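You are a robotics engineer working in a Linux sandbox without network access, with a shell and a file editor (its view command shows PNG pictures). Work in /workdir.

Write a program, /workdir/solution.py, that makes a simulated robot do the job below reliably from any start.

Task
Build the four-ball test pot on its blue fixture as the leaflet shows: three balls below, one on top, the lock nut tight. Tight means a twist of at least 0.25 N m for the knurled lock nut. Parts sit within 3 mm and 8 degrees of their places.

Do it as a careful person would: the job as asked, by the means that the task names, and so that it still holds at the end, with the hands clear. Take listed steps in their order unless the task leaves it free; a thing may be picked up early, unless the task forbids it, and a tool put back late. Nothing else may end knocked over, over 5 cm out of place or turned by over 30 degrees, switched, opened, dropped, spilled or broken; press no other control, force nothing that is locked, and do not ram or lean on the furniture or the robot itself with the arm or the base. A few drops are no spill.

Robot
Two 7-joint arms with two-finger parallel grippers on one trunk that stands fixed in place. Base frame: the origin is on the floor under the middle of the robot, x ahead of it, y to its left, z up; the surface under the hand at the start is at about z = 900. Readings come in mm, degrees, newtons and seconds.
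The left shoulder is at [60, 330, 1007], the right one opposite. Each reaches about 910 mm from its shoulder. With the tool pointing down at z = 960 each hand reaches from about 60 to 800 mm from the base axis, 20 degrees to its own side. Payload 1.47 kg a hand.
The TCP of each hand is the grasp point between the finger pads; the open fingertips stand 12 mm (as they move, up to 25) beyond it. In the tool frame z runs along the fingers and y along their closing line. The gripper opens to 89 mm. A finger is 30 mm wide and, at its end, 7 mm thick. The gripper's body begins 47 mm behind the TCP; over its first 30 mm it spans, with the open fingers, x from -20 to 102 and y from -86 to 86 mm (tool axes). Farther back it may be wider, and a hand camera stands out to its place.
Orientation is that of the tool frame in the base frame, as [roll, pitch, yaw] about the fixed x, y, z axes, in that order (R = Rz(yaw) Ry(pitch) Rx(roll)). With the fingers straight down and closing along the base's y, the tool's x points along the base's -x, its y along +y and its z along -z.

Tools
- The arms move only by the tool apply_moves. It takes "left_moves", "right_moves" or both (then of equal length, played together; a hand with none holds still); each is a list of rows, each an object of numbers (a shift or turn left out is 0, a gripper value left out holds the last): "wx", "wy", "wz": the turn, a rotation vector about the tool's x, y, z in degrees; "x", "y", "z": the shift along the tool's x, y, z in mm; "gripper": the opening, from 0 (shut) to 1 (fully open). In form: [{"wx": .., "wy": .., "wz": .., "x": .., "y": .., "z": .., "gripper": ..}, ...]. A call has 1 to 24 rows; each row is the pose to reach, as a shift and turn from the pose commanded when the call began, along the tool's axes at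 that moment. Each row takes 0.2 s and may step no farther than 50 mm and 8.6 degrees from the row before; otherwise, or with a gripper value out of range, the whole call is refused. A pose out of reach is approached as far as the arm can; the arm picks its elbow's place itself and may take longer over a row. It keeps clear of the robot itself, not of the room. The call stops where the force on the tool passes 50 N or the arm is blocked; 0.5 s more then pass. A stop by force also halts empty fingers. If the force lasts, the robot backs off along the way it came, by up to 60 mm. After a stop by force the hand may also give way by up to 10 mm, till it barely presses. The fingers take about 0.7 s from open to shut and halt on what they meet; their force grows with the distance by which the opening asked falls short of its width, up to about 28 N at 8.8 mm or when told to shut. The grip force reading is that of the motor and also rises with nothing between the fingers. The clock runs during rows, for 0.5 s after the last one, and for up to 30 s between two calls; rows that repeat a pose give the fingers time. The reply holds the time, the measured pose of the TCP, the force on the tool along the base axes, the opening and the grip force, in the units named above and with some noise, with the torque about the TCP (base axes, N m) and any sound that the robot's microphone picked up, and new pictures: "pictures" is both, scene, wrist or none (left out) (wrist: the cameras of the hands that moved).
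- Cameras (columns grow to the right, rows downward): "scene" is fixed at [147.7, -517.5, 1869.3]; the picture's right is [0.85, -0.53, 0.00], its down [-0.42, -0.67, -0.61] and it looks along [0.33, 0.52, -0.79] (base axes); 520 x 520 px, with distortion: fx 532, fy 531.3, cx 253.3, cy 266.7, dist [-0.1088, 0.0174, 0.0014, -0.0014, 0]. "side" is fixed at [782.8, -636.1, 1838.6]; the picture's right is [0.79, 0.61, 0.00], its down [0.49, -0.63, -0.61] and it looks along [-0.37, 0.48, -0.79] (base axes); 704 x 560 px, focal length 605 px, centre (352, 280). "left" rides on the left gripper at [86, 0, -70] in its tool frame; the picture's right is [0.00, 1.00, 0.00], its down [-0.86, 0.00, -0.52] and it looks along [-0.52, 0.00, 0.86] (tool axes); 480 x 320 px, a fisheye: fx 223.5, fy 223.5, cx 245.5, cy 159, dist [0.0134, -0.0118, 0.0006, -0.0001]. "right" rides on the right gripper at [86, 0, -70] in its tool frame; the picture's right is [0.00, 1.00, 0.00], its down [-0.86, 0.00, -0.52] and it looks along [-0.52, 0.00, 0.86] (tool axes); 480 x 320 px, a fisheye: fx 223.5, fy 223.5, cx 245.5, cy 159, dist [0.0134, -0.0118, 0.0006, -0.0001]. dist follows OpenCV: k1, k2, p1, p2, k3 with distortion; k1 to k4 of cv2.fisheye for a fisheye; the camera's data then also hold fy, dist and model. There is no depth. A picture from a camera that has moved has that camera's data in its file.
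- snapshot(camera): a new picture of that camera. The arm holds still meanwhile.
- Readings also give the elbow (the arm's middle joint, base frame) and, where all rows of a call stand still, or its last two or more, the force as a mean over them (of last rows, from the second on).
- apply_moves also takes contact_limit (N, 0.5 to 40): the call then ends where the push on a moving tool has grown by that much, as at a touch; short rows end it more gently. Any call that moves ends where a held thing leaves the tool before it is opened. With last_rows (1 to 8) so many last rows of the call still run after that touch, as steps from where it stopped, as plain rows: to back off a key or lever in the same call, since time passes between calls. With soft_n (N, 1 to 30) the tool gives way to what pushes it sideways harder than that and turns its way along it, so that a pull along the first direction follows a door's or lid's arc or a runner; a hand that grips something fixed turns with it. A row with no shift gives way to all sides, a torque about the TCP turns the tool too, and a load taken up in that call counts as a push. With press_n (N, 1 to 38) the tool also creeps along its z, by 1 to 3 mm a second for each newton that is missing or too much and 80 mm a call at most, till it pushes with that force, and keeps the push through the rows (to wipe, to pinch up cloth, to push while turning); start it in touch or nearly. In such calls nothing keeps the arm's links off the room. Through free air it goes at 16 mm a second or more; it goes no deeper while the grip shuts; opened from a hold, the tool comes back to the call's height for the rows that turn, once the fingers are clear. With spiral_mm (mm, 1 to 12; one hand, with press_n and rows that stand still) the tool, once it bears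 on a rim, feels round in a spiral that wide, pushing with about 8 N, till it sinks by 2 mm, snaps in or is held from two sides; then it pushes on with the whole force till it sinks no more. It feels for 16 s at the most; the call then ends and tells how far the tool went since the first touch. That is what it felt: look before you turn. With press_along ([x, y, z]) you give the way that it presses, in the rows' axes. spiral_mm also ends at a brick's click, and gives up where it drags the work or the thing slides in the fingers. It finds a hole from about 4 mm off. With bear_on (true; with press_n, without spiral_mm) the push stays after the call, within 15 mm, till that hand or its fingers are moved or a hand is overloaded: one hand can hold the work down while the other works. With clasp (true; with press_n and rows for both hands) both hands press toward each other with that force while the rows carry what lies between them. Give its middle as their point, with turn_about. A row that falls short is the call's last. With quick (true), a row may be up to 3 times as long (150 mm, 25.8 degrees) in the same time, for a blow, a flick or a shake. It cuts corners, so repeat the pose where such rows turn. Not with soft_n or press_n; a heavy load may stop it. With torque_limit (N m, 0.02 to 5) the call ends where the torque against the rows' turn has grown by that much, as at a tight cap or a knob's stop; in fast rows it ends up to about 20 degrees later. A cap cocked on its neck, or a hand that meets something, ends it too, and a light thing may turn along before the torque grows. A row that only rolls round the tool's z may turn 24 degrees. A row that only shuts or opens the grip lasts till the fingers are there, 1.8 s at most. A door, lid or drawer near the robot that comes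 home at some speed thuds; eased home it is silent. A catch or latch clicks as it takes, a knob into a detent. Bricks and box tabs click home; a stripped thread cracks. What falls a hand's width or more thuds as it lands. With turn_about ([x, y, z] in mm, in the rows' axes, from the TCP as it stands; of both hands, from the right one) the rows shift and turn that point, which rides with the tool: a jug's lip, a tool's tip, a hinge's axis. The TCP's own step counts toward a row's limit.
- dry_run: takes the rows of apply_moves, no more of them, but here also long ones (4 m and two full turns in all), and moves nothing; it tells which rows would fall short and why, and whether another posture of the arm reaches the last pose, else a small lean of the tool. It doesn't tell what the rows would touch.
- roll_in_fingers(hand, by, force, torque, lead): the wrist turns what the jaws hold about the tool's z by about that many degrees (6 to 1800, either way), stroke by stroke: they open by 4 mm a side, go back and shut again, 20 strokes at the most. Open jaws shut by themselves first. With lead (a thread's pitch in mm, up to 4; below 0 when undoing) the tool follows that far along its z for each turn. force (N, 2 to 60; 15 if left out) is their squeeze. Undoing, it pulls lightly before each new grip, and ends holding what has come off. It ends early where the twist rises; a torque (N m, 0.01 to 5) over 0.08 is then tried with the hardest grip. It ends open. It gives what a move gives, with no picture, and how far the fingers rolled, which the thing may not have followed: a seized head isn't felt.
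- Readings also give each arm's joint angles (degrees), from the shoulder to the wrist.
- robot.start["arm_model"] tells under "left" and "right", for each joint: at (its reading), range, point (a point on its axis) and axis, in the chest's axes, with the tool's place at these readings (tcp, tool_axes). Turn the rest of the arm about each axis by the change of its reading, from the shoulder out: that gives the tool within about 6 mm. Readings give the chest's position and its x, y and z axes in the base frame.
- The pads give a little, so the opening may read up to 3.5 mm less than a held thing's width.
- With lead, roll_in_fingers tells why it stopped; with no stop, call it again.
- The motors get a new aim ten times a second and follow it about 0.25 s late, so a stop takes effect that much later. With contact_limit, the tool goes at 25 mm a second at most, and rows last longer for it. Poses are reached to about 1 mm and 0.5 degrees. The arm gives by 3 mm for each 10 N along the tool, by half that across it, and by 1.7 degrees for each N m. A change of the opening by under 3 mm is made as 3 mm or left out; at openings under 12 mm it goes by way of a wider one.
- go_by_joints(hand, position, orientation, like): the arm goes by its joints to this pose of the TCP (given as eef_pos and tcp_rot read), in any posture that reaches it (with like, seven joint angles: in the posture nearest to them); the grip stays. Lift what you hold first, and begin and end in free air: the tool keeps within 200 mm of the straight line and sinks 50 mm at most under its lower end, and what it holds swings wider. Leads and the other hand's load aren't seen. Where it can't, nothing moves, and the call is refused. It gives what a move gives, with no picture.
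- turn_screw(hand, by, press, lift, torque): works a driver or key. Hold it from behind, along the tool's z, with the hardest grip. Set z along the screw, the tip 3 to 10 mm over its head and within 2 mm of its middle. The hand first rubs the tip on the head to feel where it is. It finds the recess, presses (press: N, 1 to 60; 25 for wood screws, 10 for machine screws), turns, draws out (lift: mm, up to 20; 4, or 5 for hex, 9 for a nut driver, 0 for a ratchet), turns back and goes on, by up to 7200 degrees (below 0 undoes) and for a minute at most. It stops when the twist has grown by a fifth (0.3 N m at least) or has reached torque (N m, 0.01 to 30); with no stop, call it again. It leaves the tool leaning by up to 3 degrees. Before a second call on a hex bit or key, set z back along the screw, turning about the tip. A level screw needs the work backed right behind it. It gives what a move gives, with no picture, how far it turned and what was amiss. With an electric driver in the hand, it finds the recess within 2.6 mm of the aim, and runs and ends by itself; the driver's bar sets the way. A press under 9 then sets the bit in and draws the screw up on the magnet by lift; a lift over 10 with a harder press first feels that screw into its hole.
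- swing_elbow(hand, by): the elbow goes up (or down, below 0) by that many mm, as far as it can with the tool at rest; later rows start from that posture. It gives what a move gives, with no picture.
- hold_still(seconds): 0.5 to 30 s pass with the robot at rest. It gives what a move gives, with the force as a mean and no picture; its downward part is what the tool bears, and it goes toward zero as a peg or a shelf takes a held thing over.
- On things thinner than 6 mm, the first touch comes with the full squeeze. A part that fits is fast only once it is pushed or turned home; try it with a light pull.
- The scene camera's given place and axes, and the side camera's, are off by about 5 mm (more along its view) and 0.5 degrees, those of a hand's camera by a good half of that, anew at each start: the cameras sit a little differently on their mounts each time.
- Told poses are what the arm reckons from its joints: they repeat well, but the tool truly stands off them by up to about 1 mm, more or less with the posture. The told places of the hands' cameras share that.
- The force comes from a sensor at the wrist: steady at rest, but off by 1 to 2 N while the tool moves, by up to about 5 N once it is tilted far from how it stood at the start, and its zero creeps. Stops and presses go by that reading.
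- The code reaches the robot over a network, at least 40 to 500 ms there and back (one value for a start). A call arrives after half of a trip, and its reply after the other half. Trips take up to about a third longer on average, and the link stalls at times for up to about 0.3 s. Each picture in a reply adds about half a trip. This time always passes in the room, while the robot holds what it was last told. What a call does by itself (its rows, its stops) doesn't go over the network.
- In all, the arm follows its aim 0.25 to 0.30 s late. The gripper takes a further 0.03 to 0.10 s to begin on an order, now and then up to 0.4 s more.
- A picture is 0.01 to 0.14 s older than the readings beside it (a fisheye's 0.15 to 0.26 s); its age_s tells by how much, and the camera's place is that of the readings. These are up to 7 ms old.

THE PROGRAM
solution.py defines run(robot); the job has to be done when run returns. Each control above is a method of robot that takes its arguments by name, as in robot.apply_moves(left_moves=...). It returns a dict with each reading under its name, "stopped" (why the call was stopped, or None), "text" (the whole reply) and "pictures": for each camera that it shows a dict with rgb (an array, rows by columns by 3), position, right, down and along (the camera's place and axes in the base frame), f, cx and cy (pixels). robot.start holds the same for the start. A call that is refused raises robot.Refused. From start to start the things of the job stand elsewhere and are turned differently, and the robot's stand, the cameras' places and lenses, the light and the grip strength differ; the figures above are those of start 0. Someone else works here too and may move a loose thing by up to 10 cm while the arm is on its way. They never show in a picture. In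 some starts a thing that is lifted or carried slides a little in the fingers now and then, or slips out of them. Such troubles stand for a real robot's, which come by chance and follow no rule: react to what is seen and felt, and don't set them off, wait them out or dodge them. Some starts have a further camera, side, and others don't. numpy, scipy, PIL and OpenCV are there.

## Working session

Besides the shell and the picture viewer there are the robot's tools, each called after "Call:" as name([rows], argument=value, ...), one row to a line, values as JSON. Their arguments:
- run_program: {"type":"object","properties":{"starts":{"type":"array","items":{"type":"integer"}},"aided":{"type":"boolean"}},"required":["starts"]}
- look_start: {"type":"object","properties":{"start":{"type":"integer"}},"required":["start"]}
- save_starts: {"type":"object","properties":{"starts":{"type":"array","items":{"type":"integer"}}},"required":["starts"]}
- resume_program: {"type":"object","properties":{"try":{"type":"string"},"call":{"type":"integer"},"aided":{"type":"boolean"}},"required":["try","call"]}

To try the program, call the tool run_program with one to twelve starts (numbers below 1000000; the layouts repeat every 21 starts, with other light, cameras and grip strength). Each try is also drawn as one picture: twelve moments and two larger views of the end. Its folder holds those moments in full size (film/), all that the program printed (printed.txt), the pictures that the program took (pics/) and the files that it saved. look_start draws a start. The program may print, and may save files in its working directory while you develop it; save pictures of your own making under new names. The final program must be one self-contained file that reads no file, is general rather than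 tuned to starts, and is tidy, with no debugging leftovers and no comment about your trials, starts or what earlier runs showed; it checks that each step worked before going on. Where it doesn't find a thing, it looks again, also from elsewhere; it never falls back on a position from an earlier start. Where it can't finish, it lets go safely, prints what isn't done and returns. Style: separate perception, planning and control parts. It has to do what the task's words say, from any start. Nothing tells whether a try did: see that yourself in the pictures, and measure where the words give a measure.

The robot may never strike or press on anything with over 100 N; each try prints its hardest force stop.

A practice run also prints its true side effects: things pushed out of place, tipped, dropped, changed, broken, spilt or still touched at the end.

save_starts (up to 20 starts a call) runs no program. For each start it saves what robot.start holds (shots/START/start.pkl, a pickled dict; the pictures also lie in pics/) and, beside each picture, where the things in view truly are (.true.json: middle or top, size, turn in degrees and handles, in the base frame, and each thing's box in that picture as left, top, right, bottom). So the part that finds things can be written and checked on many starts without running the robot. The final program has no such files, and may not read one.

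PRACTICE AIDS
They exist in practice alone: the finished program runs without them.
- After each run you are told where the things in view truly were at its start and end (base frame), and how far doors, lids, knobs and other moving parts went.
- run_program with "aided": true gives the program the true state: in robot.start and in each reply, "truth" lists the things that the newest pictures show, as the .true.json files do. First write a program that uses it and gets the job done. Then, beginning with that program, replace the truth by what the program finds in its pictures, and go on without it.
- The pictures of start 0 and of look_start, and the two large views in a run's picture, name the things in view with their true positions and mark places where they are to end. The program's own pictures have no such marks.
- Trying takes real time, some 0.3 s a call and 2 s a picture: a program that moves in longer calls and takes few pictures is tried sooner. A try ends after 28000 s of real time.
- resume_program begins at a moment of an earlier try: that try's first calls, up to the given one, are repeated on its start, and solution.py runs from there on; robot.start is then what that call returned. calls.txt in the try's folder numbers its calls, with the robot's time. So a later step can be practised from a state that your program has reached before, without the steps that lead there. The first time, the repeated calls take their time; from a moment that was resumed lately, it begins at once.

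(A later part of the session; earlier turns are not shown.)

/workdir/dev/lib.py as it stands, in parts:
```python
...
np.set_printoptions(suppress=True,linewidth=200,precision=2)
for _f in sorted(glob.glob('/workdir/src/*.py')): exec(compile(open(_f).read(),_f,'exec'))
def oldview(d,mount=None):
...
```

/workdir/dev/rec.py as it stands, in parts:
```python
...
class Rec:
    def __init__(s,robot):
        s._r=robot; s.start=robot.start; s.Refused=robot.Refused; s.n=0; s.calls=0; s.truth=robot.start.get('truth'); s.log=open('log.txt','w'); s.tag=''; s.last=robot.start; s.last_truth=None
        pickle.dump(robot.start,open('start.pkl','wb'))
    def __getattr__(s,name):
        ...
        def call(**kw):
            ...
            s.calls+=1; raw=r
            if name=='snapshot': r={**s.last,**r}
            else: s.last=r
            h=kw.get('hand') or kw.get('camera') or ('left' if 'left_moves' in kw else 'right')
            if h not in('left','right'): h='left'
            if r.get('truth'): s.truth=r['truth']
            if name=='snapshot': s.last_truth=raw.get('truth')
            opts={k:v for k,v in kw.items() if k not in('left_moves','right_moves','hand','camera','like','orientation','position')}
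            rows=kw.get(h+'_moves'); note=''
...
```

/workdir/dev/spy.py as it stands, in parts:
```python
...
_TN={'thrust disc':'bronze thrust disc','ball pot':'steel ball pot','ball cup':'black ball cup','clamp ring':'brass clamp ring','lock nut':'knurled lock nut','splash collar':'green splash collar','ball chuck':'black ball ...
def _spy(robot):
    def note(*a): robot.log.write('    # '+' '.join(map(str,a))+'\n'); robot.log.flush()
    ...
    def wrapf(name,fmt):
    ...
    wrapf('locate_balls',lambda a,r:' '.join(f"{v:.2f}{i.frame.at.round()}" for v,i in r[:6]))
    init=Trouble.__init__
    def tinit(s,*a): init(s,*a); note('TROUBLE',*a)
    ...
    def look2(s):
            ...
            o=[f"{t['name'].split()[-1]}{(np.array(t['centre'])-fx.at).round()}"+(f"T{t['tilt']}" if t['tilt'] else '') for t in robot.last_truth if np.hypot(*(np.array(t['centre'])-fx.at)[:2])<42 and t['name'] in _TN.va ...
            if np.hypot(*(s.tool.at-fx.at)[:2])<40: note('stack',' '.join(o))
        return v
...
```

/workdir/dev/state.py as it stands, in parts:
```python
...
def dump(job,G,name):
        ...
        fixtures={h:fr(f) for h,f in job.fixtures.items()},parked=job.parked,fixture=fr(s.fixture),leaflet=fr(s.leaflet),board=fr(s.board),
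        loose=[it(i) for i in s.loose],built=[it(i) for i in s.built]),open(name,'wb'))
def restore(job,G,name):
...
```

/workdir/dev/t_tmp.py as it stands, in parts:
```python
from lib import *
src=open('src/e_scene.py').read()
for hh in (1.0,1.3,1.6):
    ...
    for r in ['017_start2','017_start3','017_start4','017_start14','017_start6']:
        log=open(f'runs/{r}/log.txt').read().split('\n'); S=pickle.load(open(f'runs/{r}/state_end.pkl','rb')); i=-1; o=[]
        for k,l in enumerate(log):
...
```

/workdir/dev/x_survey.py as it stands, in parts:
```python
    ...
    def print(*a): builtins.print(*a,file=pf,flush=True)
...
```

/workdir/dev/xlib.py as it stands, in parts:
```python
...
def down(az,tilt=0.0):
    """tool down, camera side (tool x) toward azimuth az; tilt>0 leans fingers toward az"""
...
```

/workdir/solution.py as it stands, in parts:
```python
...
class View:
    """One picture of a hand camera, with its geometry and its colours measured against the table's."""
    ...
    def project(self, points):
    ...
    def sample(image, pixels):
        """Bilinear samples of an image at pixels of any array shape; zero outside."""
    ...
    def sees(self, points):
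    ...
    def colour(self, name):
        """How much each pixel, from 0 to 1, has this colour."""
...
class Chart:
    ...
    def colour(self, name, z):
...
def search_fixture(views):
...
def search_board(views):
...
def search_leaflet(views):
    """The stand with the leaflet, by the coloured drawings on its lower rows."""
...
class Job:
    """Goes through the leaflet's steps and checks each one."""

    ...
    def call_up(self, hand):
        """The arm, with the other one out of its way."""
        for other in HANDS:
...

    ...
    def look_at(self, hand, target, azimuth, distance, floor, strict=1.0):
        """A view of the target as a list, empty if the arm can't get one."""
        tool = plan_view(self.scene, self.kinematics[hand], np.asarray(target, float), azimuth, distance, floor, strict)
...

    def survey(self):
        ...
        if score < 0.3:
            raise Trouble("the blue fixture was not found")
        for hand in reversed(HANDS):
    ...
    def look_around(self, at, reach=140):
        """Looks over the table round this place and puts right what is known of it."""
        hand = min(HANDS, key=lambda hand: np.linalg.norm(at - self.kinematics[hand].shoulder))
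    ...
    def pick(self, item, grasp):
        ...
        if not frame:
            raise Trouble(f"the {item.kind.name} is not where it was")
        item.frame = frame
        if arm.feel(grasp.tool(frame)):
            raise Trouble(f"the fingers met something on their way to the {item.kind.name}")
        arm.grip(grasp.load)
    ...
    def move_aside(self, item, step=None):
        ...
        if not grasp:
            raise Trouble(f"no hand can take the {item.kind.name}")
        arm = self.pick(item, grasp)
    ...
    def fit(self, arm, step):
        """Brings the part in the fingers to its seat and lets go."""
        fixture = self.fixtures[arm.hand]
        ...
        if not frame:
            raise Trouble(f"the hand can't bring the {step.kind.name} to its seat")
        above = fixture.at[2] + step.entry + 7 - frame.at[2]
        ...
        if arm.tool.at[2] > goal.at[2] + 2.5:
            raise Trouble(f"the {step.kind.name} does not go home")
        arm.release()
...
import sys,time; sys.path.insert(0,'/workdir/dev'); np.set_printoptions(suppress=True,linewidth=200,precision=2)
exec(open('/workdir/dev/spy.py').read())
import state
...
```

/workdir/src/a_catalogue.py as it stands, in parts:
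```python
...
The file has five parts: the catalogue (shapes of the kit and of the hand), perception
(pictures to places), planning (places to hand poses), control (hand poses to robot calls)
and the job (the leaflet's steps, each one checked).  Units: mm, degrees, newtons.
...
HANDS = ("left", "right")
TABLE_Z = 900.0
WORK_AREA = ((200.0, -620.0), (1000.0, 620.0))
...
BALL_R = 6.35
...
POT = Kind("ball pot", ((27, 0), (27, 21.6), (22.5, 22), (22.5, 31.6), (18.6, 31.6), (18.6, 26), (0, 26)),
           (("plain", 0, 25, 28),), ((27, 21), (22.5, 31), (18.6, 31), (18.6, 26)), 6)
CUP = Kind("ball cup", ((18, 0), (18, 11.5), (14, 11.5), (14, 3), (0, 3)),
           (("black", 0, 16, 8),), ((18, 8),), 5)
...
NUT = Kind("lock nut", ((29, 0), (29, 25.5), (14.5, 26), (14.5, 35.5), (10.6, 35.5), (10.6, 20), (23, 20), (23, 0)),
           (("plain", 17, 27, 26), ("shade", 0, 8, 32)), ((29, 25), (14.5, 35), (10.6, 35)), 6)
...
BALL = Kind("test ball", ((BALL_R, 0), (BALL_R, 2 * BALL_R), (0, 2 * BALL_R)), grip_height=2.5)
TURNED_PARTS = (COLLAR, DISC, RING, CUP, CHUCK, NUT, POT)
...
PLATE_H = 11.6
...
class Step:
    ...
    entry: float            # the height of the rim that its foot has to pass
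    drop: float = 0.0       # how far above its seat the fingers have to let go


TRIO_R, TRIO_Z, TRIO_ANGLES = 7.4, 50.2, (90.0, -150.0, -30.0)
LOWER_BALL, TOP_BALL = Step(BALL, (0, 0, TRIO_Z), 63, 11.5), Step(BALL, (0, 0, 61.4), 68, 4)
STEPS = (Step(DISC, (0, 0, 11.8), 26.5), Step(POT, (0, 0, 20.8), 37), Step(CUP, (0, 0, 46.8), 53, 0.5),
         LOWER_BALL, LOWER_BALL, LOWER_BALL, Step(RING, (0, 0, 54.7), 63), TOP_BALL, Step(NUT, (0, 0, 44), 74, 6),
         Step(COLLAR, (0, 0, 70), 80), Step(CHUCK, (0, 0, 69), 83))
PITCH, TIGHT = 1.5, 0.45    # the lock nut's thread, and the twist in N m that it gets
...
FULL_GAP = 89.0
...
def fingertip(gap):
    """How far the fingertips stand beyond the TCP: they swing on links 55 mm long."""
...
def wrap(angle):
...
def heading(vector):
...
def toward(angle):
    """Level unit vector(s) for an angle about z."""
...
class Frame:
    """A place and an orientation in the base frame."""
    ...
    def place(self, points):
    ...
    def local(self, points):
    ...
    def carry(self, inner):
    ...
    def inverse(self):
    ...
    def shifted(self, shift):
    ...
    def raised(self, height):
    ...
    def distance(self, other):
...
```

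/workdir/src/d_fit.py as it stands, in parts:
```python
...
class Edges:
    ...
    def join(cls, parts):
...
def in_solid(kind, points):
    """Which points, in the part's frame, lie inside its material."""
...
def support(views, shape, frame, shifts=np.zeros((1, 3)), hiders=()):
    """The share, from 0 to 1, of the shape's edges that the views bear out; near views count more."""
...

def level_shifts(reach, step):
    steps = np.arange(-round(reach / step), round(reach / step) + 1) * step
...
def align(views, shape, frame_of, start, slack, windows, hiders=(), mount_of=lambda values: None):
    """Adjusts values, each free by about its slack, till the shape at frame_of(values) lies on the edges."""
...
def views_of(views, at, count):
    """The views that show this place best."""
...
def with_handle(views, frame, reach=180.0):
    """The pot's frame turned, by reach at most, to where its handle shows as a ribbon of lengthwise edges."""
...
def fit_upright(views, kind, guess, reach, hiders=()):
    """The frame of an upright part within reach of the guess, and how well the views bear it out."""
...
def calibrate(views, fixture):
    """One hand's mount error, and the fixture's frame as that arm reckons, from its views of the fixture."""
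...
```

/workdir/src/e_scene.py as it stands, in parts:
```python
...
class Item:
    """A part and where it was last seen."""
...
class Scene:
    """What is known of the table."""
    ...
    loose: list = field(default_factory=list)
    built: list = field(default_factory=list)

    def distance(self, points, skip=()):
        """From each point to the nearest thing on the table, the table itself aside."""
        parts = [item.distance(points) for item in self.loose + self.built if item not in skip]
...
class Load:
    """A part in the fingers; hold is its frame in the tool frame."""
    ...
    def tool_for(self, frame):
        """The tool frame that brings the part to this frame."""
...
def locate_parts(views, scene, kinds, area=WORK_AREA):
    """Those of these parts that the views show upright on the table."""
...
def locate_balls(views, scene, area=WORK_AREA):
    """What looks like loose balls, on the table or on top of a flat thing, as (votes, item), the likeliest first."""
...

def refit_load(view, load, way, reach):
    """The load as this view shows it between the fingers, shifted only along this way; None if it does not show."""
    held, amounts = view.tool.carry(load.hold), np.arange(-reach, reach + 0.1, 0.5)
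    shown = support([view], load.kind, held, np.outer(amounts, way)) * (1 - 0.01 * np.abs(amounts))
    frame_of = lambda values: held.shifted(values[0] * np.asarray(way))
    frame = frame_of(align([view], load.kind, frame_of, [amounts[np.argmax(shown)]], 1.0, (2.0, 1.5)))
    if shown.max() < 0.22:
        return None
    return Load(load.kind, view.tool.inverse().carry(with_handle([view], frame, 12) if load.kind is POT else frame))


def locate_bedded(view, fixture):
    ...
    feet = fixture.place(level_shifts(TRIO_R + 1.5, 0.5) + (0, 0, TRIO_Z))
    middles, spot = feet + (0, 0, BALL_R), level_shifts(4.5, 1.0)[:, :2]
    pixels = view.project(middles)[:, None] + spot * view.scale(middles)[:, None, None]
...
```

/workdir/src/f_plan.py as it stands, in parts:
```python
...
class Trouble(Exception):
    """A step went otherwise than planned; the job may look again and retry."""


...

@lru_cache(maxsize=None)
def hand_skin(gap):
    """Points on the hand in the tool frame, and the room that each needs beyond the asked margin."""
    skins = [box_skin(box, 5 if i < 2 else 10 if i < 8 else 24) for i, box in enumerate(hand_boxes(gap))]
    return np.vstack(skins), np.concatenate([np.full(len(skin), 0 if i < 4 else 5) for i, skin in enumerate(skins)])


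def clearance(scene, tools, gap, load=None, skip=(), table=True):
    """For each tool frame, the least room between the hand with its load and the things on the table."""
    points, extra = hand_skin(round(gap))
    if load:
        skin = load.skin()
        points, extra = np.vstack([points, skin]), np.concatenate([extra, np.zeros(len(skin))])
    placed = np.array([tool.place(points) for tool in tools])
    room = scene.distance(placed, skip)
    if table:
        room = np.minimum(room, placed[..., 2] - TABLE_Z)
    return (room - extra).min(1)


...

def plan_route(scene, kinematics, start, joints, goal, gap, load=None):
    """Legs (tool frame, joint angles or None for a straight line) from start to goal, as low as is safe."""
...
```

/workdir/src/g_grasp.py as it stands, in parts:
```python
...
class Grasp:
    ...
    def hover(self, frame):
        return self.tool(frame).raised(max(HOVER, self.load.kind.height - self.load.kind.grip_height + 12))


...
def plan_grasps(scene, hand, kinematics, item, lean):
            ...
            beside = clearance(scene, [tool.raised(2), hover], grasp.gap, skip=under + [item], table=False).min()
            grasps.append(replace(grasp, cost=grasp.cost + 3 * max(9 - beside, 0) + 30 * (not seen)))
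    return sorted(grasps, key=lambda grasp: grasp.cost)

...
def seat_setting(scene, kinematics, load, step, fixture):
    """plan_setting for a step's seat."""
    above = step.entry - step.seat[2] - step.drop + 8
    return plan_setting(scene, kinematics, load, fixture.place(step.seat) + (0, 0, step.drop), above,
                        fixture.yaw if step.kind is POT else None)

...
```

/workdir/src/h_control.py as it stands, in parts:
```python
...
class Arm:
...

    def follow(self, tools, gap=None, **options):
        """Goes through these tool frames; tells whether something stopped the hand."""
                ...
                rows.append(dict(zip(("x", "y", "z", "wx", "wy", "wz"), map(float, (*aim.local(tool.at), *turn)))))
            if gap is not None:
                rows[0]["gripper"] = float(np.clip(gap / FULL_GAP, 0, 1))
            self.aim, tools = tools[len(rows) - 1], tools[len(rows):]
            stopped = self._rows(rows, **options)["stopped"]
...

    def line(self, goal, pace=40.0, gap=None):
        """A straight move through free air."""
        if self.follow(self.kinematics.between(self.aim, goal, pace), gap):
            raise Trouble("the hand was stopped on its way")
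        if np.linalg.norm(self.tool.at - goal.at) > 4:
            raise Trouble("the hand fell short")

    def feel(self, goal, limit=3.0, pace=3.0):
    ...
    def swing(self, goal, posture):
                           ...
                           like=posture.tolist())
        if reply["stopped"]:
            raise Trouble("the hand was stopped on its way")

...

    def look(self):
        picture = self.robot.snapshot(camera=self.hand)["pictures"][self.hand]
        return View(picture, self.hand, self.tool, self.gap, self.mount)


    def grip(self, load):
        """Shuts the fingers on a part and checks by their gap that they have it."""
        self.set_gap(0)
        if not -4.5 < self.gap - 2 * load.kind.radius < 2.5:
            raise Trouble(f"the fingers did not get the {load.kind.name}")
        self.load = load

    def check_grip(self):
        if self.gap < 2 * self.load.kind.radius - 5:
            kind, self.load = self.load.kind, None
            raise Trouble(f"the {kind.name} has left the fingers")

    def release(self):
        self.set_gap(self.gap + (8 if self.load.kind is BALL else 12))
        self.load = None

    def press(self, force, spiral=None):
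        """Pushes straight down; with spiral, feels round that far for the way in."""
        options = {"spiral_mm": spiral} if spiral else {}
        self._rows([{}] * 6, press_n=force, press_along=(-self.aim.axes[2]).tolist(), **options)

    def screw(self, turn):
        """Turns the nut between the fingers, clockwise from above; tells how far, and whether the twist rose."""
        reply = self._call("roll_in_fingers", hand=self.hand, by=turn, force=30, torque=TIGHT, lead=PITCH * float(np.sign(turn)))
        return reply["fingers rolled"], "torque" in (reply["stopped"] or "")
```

```bash
cd /workdir; python3 - <<'E'
def sub(p,a,b,n=1):
    p='/workdir/src/'+p; s=open(p).read(); assert s.count(a)>=1,(p,a); open(p,'w').write(s.replace(a,b))
sub('e_scene.py','middles, spot = feet + (0, 0, BALL_R),','middles, spot = feet + (0, 0, 1.5 * BALL_R),')
sub('e_scene.py','''    built: list = field(default_factory=list)

''','''    built: list = field(default_factory=list)
    failures: list = field(default_factory=list)    # tool frames of grasps that did not work

''')
sub('e_scene.py','''def refit_load(view, load, way, reach):
    """The load as this view shows it between the fingers, shifted only along this way; None if it does not show."""
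    held, amounts = view.tool.carry(load.hold), np.arange(-reach, reach + 0.1, 0.5)
    shown = support([view], load.kind, held, np.outer(amounts, way)) * (1 - 0.01 * np.abs(amounts))
    frame_of = lambda values: held.shifted(values[0] * np.asarray(way))
    frame = frame_of(align([view], load.kind, frame_of, [amounts[np.argmax(shown)]], 1.0, (2.0, 1.5)))
    if shown.max() < 0.22:
        return None
    return Load(load.kind, view.tool.inverse().carry(with_handle([view], frame, 12) if load.kind is POT else frame))
''','''def refit_load(view, load):
    """The load as this view shows it: it may have slid down between the fingers, and the pot may have swivelled."""
    held, slides = view.tool.carry(load.hold), np.arange(0, 12.1, 0.5)
    shown = support([view], load.kind, held, np.outer(slides, (0, 0, -1))) * (1 - 0.01 * slides)
    slide = slides[np.argmax(shown)]
    if slide >= 2.5 and shown.max() > max(0.25, 1.2 * shown[0]):
        held = held.raised(-slide)
    return Load(load.kind, view.tool.inverse().carry(with_handle([view], held, 12) if load.kind is POT else held))


def is_seated(view, item, beneath):
    """Whether the view shows the part in its place on those beneath it."""
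    hiders = [(other.kind, other.frame) for other in beneath if other.kind is not BALL]
    frame, shown = fit_upright([view], item.kind, item.frame, 3, hiders)
    return shown > 0.27 and colour_support([view], item.kind, frame) > 0.3
''')
sub('d_fit.py','''def level_shifts(''','''@lru_cache(maxsize=None)
def material(kind):
    """Points spread through a part's material, in its frame."""
    across, up = np.linspace(-kind.radius, kind.radius, 14), np.linspace(0, kind.height, 10)[1::2]
    points = np.array(list(product(across, across, up)))
    return points[in_solid(kind, points)]


def colour_support(views, kind, frame):
    """How far the part's colour shows where the views would see it, from 0 to 1."""
    points, total, count = frame.place(material(kind)), 0.0, 1.0
    for view in views:
        seen = view.sees(points)
        total += view.sample(view.colour(kind.faces[0][0]), view.project(points))[seen].sum()
        count += seen.sum()
    return total / count


def level_shifts(''')
sub('f_plan.py','''    """A step went otherwise than planned; the job may look again and retry."""
''','''    """A step went otherwise than planned; at is where a new look may tell more."""

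    def __init__(self, message, at=None):
        super().__init__(message)
        self.at = at
''')
sub('f_plan.py','''def plan_route(''','''def plan_rise(kinematics, tool, height):
    """The tool frame this much higher, leaned as far as it takes for the arm to reach it; or None."""
    azimuth, lean = hand_angles(tool)
    tools = [hand_frame(tool.raised(height).at, azimuth, lean + more) for more in (0, 5, -5, 10, -10, 15, -15, 22, -22)]
    return next((tool for tool, reached in zip(tools, kinematics.inverse(tools)[1]) if reached), None)


def plan_route(''')
sub('g_grasp.py','''        return self.tool(frame).raised(max(HOVER, self.load.kind.height - self.load.kind.grip_height + 12))
''','''        return self.tool(frame).raised(headroom(self.load.kind))


def headroom(kind):
    """How far the fingers have to rise from their grip to be well clear of the part."""
    return max(HOVER, kind.height - kind.grip_height + 12)
''')
sub('g_grasp.py','''            grasps.append(replace(grasp, cost=grasp.cost + 3 * max(9 - beside, 0) + 30 * (not seen)))
''','''            failed = sum(tool.distance(other) < 25 and abs(tool.axes[:, 1] @ other.axes[:, 1]) > 0.9 for other in scene.failures)
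            grasps.append(replace(grasp, cost=grasp.cost + 3 * max(9 - beside, 0) + 30 * (not seen) + 25 * failed))
''')
sub('g_grasp.py','''    above = step.entry - step.seat[2] - step.drop + 8
    return plan_setting(scene, kinematics, load, fixture.place(step.seat) + (0, 0, step.drop), above,
''','''    return plan_setting(scene, kinematics, load, fixture.place(step.seat) + (0, 0, step.drop), step.approach,
''')
sub('a_catalogue.py','''    drop: float = 0.0       # how far above its seat the fingers have to let go

''','''    drop: float = 0.0       # how far above its seat the fingers have to let go

    @property
    def approach(self):
        """From how far above the place of letting go the hand feels its way down."""
        return self.entry + 9 - self.seat[2] - self.drop

''')
open('/workdir/src/g_grasp.py','a').write('''

def plan_turning(scene, kinematics, item):
    """Tool frames (above, at) for upright fingers round a part on the fixture, or None."""
    load = planned_load(item.kind, 0, 0, 0)
    frame = plan_setting(scene, kinematics, load, item.frame.at + (0, 0, 2), 0)
    above = frame and plan_rise(kinematics, load.tool_for(frame), headroom(item.kind))
    return (above, load.tool_for(frame)) if above else None


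def plan_touch(scene, kinematics, at, azimuth):
    """A tool frame that has the shut fingertips at this point, or None."""
    tools = [hand_frame(at, azimuth + turn, lean) for lean in (0, 5, 10, 15) for turn in (0, -45, 45, -90, 90)]
    tools = [tool.shifted(-fingertip(0) * tool.axes[:, 2]) for tool in tools]
    good = reachable(scene, kinematics, tools, [tool.raised(15) for tool in tools])
    return next((tool for tool, reached in zip(tools, good) if reached), None)


def plan_ball_seat(fixture, bedded):
    """The step for the next lower ball: clear of those in the cup, and near one of the leaflet's three places."""
    angles = np.arange(-180, 180, 3.0)
    seats = TRIO_R * toward(angles) + (0, 0, TRIO_Z)
    room = np.min([np.linalg.norm(fixture.place(seats) - ball.at, axis=1) for ball in bedded] + [0 * angles + 13.6], axis=0)
    off = np.abs(wrap(np.subtract.outer(angles, TRIO_ANGLES))).min(1)
    return replace(LOWER_BALL, seat=tuple(seats[np.argmax(room - 0.005 * off)]))


def trio_error(fixture, bedded):
    """By how much the three lower balls are turned from the leaflet's places."""
    feet = fixture.local([ball.at for ball in bedded])
    thrice = [toward(3 * (heading(foot) - TRIO_ANGLES[0])) for foot in feet - feet.mean(0)]
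    return heading(np.sum(thrice, axis=0)) / 3
''')
s=open('/workdir/src/h_control.py').read()
s=s[:s.index('    def look(self):')]+'''    def look(self):
        picture = self.robot.snapshot(camera=self.hand)["pictures"][self.hand]
        return View(picture, self.hand, self.tool, self.gap, self.mount)

    def rise(self, height):
        goal = plan_rise(self.kinematics, self.aim, height)
        if goal:
            self.line(goal)

    def grip(self, load):
        """Shuts the fingers on a part and checks by their gap that they have it."""
        width = 2 * load.kind.radius
        self.set_gap(width - 10 if width > 25 else 0)
        if not -4.5 < self.gap - width < 2.5:
            self.set_gap(width + 12)
            raise Trouble(f"the fingers did not get the {load.kind.name}", self.tool.at)
        self.load = load

    def check_grip(self):
        if self.gap < 2 * self.load.kind.radius - 5:
            kind = self.load.kind
            self.release()
            raise Trouble(f"the {kind.name} has slipped from the fingers", self.tool.at)

    def release(self):
        kind, self.load = self.load.kind, None
        self.set_gap(2 * kind.radius + (8 if kind is BALL else 12))

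    def press(self, force, spiral=None):
        """Pushes straight down; with spiral, feels round that far for the way in."""
        options = {"spiral_mm": spiral} if spiral else {}
        self._rows([{}] * 5, press_n=force, press_along=(-self.aim.axes[2]).tolist(), **options)
        self.check_grip()

    def roll(self, turn, **options):
        """Turns what is between the fingers, clockwise from above; tells how far, and whether the twist was reached."""
        reply = self._call("roll_in_fingers", hand=self.hand, by=float(turn), **options)
        return reply["fingers rolled"], "torque" in (reply["stopped"] or "")
'''
s=s.replace('''        if self.follow(self.kinematics.between(self.aim, goal, pace), gap):
            raise Trouble("the hand was stopped on its way")
        if np.linalg.norm(self.tool.at - goal.at) > 4:
            raise Trouble("the hand fell short")
''','''        for _ in range(3):
            if self.follow(self.kinematics.between(self.aim, goal, pace)):
                raise Trouble("the hand was stopped on its way", self.tool.at)
            if np.linalg.norm(self.tool.at - goal.at) < 3.5:
                return
        raise Trouble("the hand fell short")
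''').replace('def line(self, goal, pace=40.0, gap=None):','def line(self, goal, pace=40.0):').replace('def follow(self, tools, gap=None, **options):','def follow(self, tools, **options):').replace('''            if gap is not None:
                rows[0]["gripper"] = float(np.clip(gap / FULL_GAP, 0, 1))
''','').replace('''        if reply["stopped"]:
            raise Trouble("the hand was stopped on its way")''','''        if reply["stopped"]:
            raise Trouble("the hand was stopped on its way", self.tool.at)''')
open('/workdir/src/h_control.py','w').write(s)
E
cat > src/i_job.py <<'E'


# ======================================================================================
# The job
# ======================================================================================

SIDE = {"left": 1, "right": -1}
MOST_TROUBLES = 24


class Workshop:
    """The two arms and what they know of the table: looking for things, taking them and setting them down."""

    def __init__(self, robot):
        self.arms = {hand: Arm(robot, hand) for hand in HANDS}
        self.kinematics = {hand: arm.kinematics for hand, arm in self.arms.items()}
        self.arm = self.arms[HANDS[0]]      # the one at work
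        self.parked = set()
        self.scene = Scene()
        self.fixtures = {}                  # the fixture's frame as each arm reckons it
        self.sweeps = 0
        self.first_views = [View(picture, hand, self.arms[hand].tool, self.arms[hand].gap, self.arms[hand].mount)
                            for hand, picture in robot.start["pictures"].items() if hand in HANDS]

    # ---- hands ----

    def park(self, hand):
        if hand not in self.parked:
            self.arms[hand].travel(self.scene, hand_frame((300, 450 * SIDE[hand], 1150), 0))
            self.parked.add(hand)

    def call_up(self, hand):
        """The arm, with the other one out of its way."""
        for other in HANDS:
            if other != hand:
                self.park(other)
        self.parked.discard(hand)
        self.arm = self.arms[hand]
        return self.arm

    def arms_for(self, at):
        """The arms, the handier for this place first."""
        return sorted(self.arms.values(), key=lambda arm: np.linalg.norm(at - arm.kinematics.shoulder) - 90 * (arm is self.arm))

    # ---- looking ----

    def look_at(self, hand, target, azimuth, distance, floor, strict=1.0):
        """A view of the target as a list, empty if the arm can't get one."""
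        tool = plan_view(self.scene, self.kinematics[hand], np.asarray(target, float), azimuth, distance, floor, strict)
        if not tool:
            return []
        arm = self.call_up(hand)
        arm.travel(self.scene, tool)
        return [arm.look()]

    def sweep(self):
        """Views of the whole table, each time from other places."""
        views, self.first_views = self.first_views, []
        aside, azimuth = 50 * min(self.sweeps, 1) * toward(130 * self.sweeps), (0, 40, -40)[self.sweeps % 3]
        self.sweeps += 1
        for hand in HANDS:
            arm = self.call_up(hand)
            arm.travel(self.scene, hand_frame((520, 120 * SIDE[hand], 1200), 0, 58))
            arm.set_gap(FULL_GAP)
            views.append(arm.look())
            if not self.scene.built:
                score, leaflet = search_leaflet(views)
                self.scene.leaflet = leaflet if score > 0.45 else self.scene.leaflet
            for x, y in ((380, 90), (380, 330), (580, 330), (780, 330), (780, 90), (580, 90)):
                views += self.look_at(hand, aside + (x, y * SIDE[hand], TABLE_Z), azimuth, 250, TABLE_Z + 140)
        return views

    def survey(self):
        """Finds the fixture, sets the cameras right by it, and finds the parts."""
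        scene, views = self.scene, self.sweep()
        score, fixture = search_fixture(views)
        if score < 0.3:
            raise Trouble("the blue fixture was not found")
        scene.fixture, middle, fixtures = fixture, fixture.place((26, 0, PLATE_H)), {}
        for hand in reversed(HANDS):
            for turn in (-110, 0, 110):
                views += self.look_at(hand, middle, self.kinematics[hand].outward(middle) + turn * SIDE[hand], 170, TABLE_Z + 90)
            self.arms[hand].mount[:], fixtures[hand] = calibrate(views_of([view for view in views if view.hand == hand], middle, 7), fixture)
        scene.fixture, self.fixtures = fixtures[self.arms_for(middle)[0].hand], fixtures
        score, board = search_board(views)
        scene.board = board if score > 0.4 else None
        scene.loose = take_stock(views, scene, WORK_AREA)

    def look_around(self, at, reach=140):
        """Looks over the table round this place and puts right what is known of it."""
        if self.arm.tool.at[2] < TABLE_Z + 120:
            self.arm.rise(55)
        arm, views = self.arms_for(at)[0], []
        outward = arm.kinematics.outward(at)
        self.call_up(arm.hand).set_gap(FULL_GAP)
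        for shift in np.vstack([np.zeros(3), 0.6 * reach * toward(outward + np.array([45, 135, 225, 315]))]):
            views += self.look_at(arm.hand, (*(at + shift)[:2], TABLE_Z), outward, 220, TABLE_Z + 120, 0.3)
        self.scene.loose = take_stock(views, self.scene, (at[:2] - reach, at[:2] + reach))

    def look_at_stack(self):
        top = self.scene.fixture.place((0, 0, STEPS[len(self.scene.built) - 1].entry))
        for arm in self.arms_for(top):
            azimuth = hand_angles(arm.tool)[0] if arm.tool.distance(self.scene.fixture) < 100 else arm.kinematics.outward(top)
            for view in self.look_at(arm.hand, top, azimuth, 130, top[2] + 50, 0.5):
                return view
        raise Trouble("no camera gets a view of the fixture")

    # ---- handling ----

    def pick(self, item, grasp):
        """Takes a loose part, after a close look at it."""
        self.scene.failures.append(grasp.tool(item.frame))
        arm = self.call_up(grasp.hand)
        arm.travel(self.scene, grasp.hover(item.frame))
        arm.set_gap(grasp.gap)
        frame = relocate(arm.look(), item, 8)
        self.scene.loose.remove(item)
        if not frame:
            raise Trouble(f"the {item.kind.name} is not where it was", item.frame.at)
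        if arm.feel(grasp.tool(frame)):
            raise Trouble(f"the fingers met something on their way to the {item.kind.name}", frame.at)
        arm.grip(grasp.load)
        self.scene.failures.pop()
        arm.line(arm.aim.raised(20), 10)
        return arm

    def put_down(self, arm, step=None):
        """Sets the load on a free piece of table, from which it can get to the step's seat."""
        frame = plan_spot(self.scene, self.kinematics, arm.hand, arm.load, arm.tool.carry(arm.load.hold).at, step)
        tool, item = arm.load.tool_for(frame), Item(arm.load.kind, frame)
        arm.travel(self.scene, tool.raised(20))
        arm.feel(tool.raised(-4))
        arm.release()
        self.scene.loose.append(item)
        arm.rise(headroom(item.kind))

    def move_aside(self, item, step):
        grasp = plan_any_grasp(self.scene, self.kinematics, item)
        if not grasp:
            raise Trouble(f"no hand can take the {item.kind.name}", item.frame.at)
        self.put_down(self.pick(item, grasp), step)

    def touch(self, height):
        """By how much the top of the stack stands above this height over the table, felt with shut fingertips."""
        for arm in self.arms_for(self.scene.fixture.at):
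            at = self.fixtures[arm.hand].place((0, 0, height))
            tool = plan_touch(self.scene, arm.kinematics, at, arm.kinematics.outward(at))
            if tool:
                self.call_up(arm.hand).set_gap(0)
                arm.travel(self.scene, tool.raised(15))
                arm.feel(tool.raised(-5), 4)
                above = arm.tool.at[2] - tool.at[2]
                arm.line(tool.raised(15))
                return above
        raise Trouble("no hand reaches the fixture")

    def straddle(self, item):
        """Brings open, upright fingers round a part on the fixture."""
        for arm in self.arms_for(item.frame.at):
            at = self.fixtures[arm.hand].place((0, 0, item.frame.at[2] - self.scene.fixture.at[2]))
            tools = plan_turning(self.scene, arm.kinematics, Item(item.kind, Frame(at)))
            if tools:
                self.call_up(arm.hand).travel(self.scene, tools[0])
                arm.set_gap(2 * item.kind.radius + 12)
                if arm.feel(tools[1]) and arm.tool.at[2] > tools[1].at[2] + 3:
                    raise Trouble(f"the fingers met something on their way round the {item.kind.name}", at)
                return arm, tools[0]
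        raise Trouble(f"no hand can turn the {item.kind.name}")


class Job(Workshop):
    """Goes through the leaflet's steps and checks each one."""

    def __init__(self, robot):
        super().__init__(robot)
        self.checked = 0        # how many of the built parts have been found to sit right
        self.doubts = []        # places that need a new look
        self.bedded = []        # frames of the balls last seen in the cup
        self.turned = 0.0       # how far the lock nut has been screwed on

    def step_for(self, kind):
        return next((step for step in STEPS[len(self.scene.built):] if step.kind is kind), None)

    def seat(self, arm, step):
        """Brings the part in the fingers to its seat and lets go."""
        fixture = self.fixtures[arm.hand]
        frame = seat_setting(self.scene, arm.kinematics, arm.load, step, fixture)
        if not frame:
            raise Trouble(f"the hand can't bring the {step.kind.name} to its seat")
        arm.travel(self.scene, arm.load.tool_for(frame).raised(step.approach))
        if step.kind is not BALL:
            arm.load = refit_load(arm.look(), arm.load)
        goal = arm.load.tool_for(frame)
        arm.feel(goal if step.kind is BALL else goal.raised(-3))
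        for spiral in () if step.kind is BALL else (None, 3):
            if arm.tool.at[2] > goal.at[2] + 2:
                arm.press(8, spiral)
        if arm.tool.at[2] > goal.at[2] + (6 if step.kind is BALL else 2.5):
            arm.line(goal.raised(step.approach), 10)
            raise Trouble(f"the {step.kind.name} does not go home")
        arm.release()
        self.scene.built.append(Item(step.kind, frame.raised(-step.drop)))
        arm.rise(headroom(step.kind))

    def check_lower_balls(self):
        """Counts the balls in the cup; once there are three, beds them and turns them to their places."""
        for _ in range(4):
            view = self.look_at_stack()
            fixture = self.fixtures[view.hand]
            self.bedded = locate_bedded(view, fixture)
            if len(self.bedded) != 3:
                return len(self.bedded) == len(self.scene.built) - STEPS.index(LOWER_BALL)
            if self.touch(TRIO_Z + BALL.height) > 2.5:
                return False
            error = trio_error(fixture, locate_bedded(self.look_at_stack(), fixture))
            if abs(error) < 10:
                break
            arm, above = self.straddle(next(item for item in self.scene.built if item.kind is CUP))
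            arm.roll(error, force=10)
            arm.line(above)
        return True

    def tighten(self):
        """Screws the lock nut down till it takes the full twist without turning."""
        arm, above = self.straddle(Item(NUT, self.scene.built[-1].frame.raised(max(4 - self.turned * PITCH / 360, 0))))
        for _ in range(6):
            turned, tight = arm.roll(720, force=30, torque=TIGHT, lead=PITCH)
            self.turned += turned
            if tight and turned < 45:
                break
        arm.line(above)
        return tight and self.turned > 1100

    def check(self):
        """Finishes and checks the last step; takes it back if its part is not in its place."""
        built = self.scene.built
        step = STEPS[len(built) - 1]
        if step is LOWER_BALL:
            good = self.check_lower_balls()
        elif step is TOP_BALL:
            good = abs(self.touch(step.seat[2] + BALL.height)) < 3
        else:
            good = (step.kind is not NUT or self.tighten()) and is_seated(self.look_at_stack(), built[-1], built[:-1])
        if not good:
            built.pop()
            raise Trouble(f"the {step.kind.name} is not in its place", self.scene.fixture.at)
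        self.checked = len(built)

    def fetch(self, step):
        """Takes the step's part to its seat, or as far toward it as one grasp can."""
        items = [item for item in self.scene.loose if item.kind is step.kind]
        if not items:
            self.scene.loose = take_stock(self.sweep(), self.scene, WORK_AREA)
            if all(item.kind is not step.kind for item in self.scene.loose):
                raise Trouble(f"the {step.kind.name} was not found")
            return
        if step is LOWER_BALL:
            step = plan_ball_seat(self.scene.fixture, self.bedded)
        options = [(plan_direct(self.scene, self.kinematics, item, step), item) for item in items]
        grasp, item = min(options, key=lambda option: option[0].cost if option[0] else np.inf)
        if grasp:
            self.seat(self.pick(item, grasp), step)
        else:
            self.move_aside(item, step)

    def advance(self):
        """Does whatever is due next."""
        scene = self.scene
        perched = [item for item in scene.loose if item.frame.at[2] > TABLE_Z + 3]
        if not self.fixtures:
            self.survey()
        elif self.arm.load:
            self.put_down(self.arm, self.step_for(self.arm.load.kind))
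        elif self.doubts:
            self.look_around(self.doubts.pop())
        elif perched:
            self.move_aside(perched[0], self.step_for(perched[0].kind))
        elif self.checked < len(scene.built):
            self.check()
        else:
            self.fetch(STEPS[len(scene.built)])

    def build(self):
        troubles = 0
        while self.checked < len(STEPS) and troubles < MOST_TROUBLES:
            try:
                self.advance()
            except Trouble as trouble:
                print(f"Trouble: {trouble}.")
                troubles += 1
                if trouble.at is not None and self.fixtures:
                    self.doubts.append(trouble.at)
                    if np.linalg.norm((trouble.at - self.scene.fixture.at)[:2]) < 80:
                        self.checked = max(len(self.scene.built) - 1, 0)

    def finish(self):
        """Lets go of any load, clears the hands away and reports."""
        for action in (lambda: self.arm.load and self.put_down(self.arm), lambda: self.park(self.arm.hand)):
            try:
                action()
            except Trouble as trouble:
                print(f"Trouble: {trouble}.")
        undone = [step.kind.name for step in STEPS[self.checked:]]
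        print("Not done: " + ", ".join(undone) + "." if undone else "The test pot is built and its lock nut is tight.")


def run(robot):
    job = Job(robot)
    try:
        job.build()
    finally:
        job.finish()
E
cat >> src/e_scene.py <<'E'


def take_stock(views, scene, area):
    """The loose parts, with those in this area brought up to date from the views."""
    inside = lambda item: np.all((item.frame.at[:2] > area[0]) & (item.frame.at[:2] < area[1]))
    charted = (np.subtract(area[0], 35), np.add(area[1], 35))
    elsewhere = [item for item in scene.loose if not inside(item)]
    known = [item.kind for item in elsewhere + scene.built]
    parts = locate_parts(views, replace(scene, loose=elsewhere), [kind for kind in TURNED_PARTS if kind not in known], charted)
    parts += [item for item in scene.loose if item.kind not in known + [BALL] + [other.kind for other in parts]]
    balls = [item for votes, item in locate_balls(views, replace(scene, loose=elsewhere + parts), charted) if votes > 0.25]
    return elsewhere + parts + balls[:4 - known.count(BALL)]
E
cat > dev/x_job.py <<'E'
exec(open('/workdir/dev/spy.py').read())
import state,json,os
def run(robot):
    robot=Rec(robot); note=_spy(robot); G=globals()
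    job=robot.job=Job(robot)
    adv=Job.advance; seen=set()
    def adv2(s):
        state.dump(s,G,f'state{robot.calls}.pkl'); note('ADV built',len(s.scene.built),'checked',s.checked,'call',robot.calls); return adv(s)
    Job.advance=adv2
    la=Job.look_around
    def la2(s,at,*a):
        n=robot.n; robot.seen={}; la(s,at,*a)
        note('AROUND',at,'snaps',n,robot.n,'|',' '.join(f"{k[0].split()[-1]}{t['centre']}T{t['tilt']}".replace(' ','') for k,t in robot.seen.items() if k[0] in _TN.values() and np.hypot(*(t['centre']-at)[:2])<190))
    Job.look_around=la2
    if os.path.exists('/workdir/dev/hook.py'): exec(open('/workdir/dev/hook.py').read(),{**G,'G':G,'job':job,'robot':robot,'note':note})
    if robot.start['clock']>1:
        r,i=open('/workdir/dev/resume.txt').read().split(); state.restore(job,G,f'/workdir/runs/{r}/state{i}.pkl')
    try: job.build()
    except SystemExit: print('exit'); return
    except Exception: traceback.print_exc(file=sys.stdout)
    state.dump(job,G,'state_end.pkl')
    job.finish(); print('clock',robot.last['clock'])
E
python3 - <<'E'
p='/workdir/dev/rec.py'; s=open(p).read()
s=s.replace("s.last_truth=None\n","s.last_truth=None; s.seen={}\n",1).replace("            if name=='snapshot': s.last_truth=raw.get('truth')\n","""            if name=='snapshot':
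                s.last_truth=raw.get('truth')
                for t in s.last_truth or []: s.seen[t['name'],tuple(round(c/4) for c in t['centre'])]=t
""")
open(p,'w').write(s)
p='/workdir/dev/state.py'; s=open(p).read()
s=s.replace("loose=[it(i)","checked=job.checked,doubts=job.doubts,bedded=[fr(f) for f in job.bedded],turned=job.turned,hand=job.arm.hand,sweeps=job.sweeps,\n        loose=[it(i)",1)
s+="    job.checked,job.doubts,job.turned,job.sweeps=d['checked'],d['doubts'],d['turned'],d['sweeps']; job.bedded=[fr(f) for f in d['bedded']]; job.arm=job.arms[d['hand']]\n"
open(p,'w').write(s)
p='/workdir/dev/spy.py'; s=open(p).read()
s=s.replace("if np.hypot(*(s.tool.at-fx.at)[:2])<40:","if np.hypot(*(s.tool.at-fx.at)[:2])<110 and s.tool.at[2]<1090:").replace("    init=Trouble","    wrapf('trio_error',lambda a,r:f'{r:.0f}')\n    wrapf('is_seated',lambda a,r:f'{a[1].kind.name} {r}')\n    init=Trouble")
open(p,'w').write(s)
E
sed -i 's/lambda s: //' /dev/null; sed -n 1,12p dev/spy.py >/dev/null; python3 - <<'E'
p='/workdir/src/i_job.py'; s=open(p).read()
s=s.replace("self.first_views = [View(picture, hand, self.arms[hand].tool, self.arms[hand].gap, self.arms[hand].mount)\n                            for hand, picture in robot.start[\"pictures\"].items() if hand in HANDS]","self.first_views = [View(picture, hand, self.arms[hand].tool, self.arms[hand].gap, self.arms[hand].mount)\n                            for hand, picture in robot.start[\"pictures\"].items() if hand in HANDS]")
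open(p,'w').write(s)
E
dev/use.sh dev/x_job.py; python3 -m pyflakes solution.py 2>/dev/null | head
```

```text
sed: couldn't edit /dev/null: not a regular file
```

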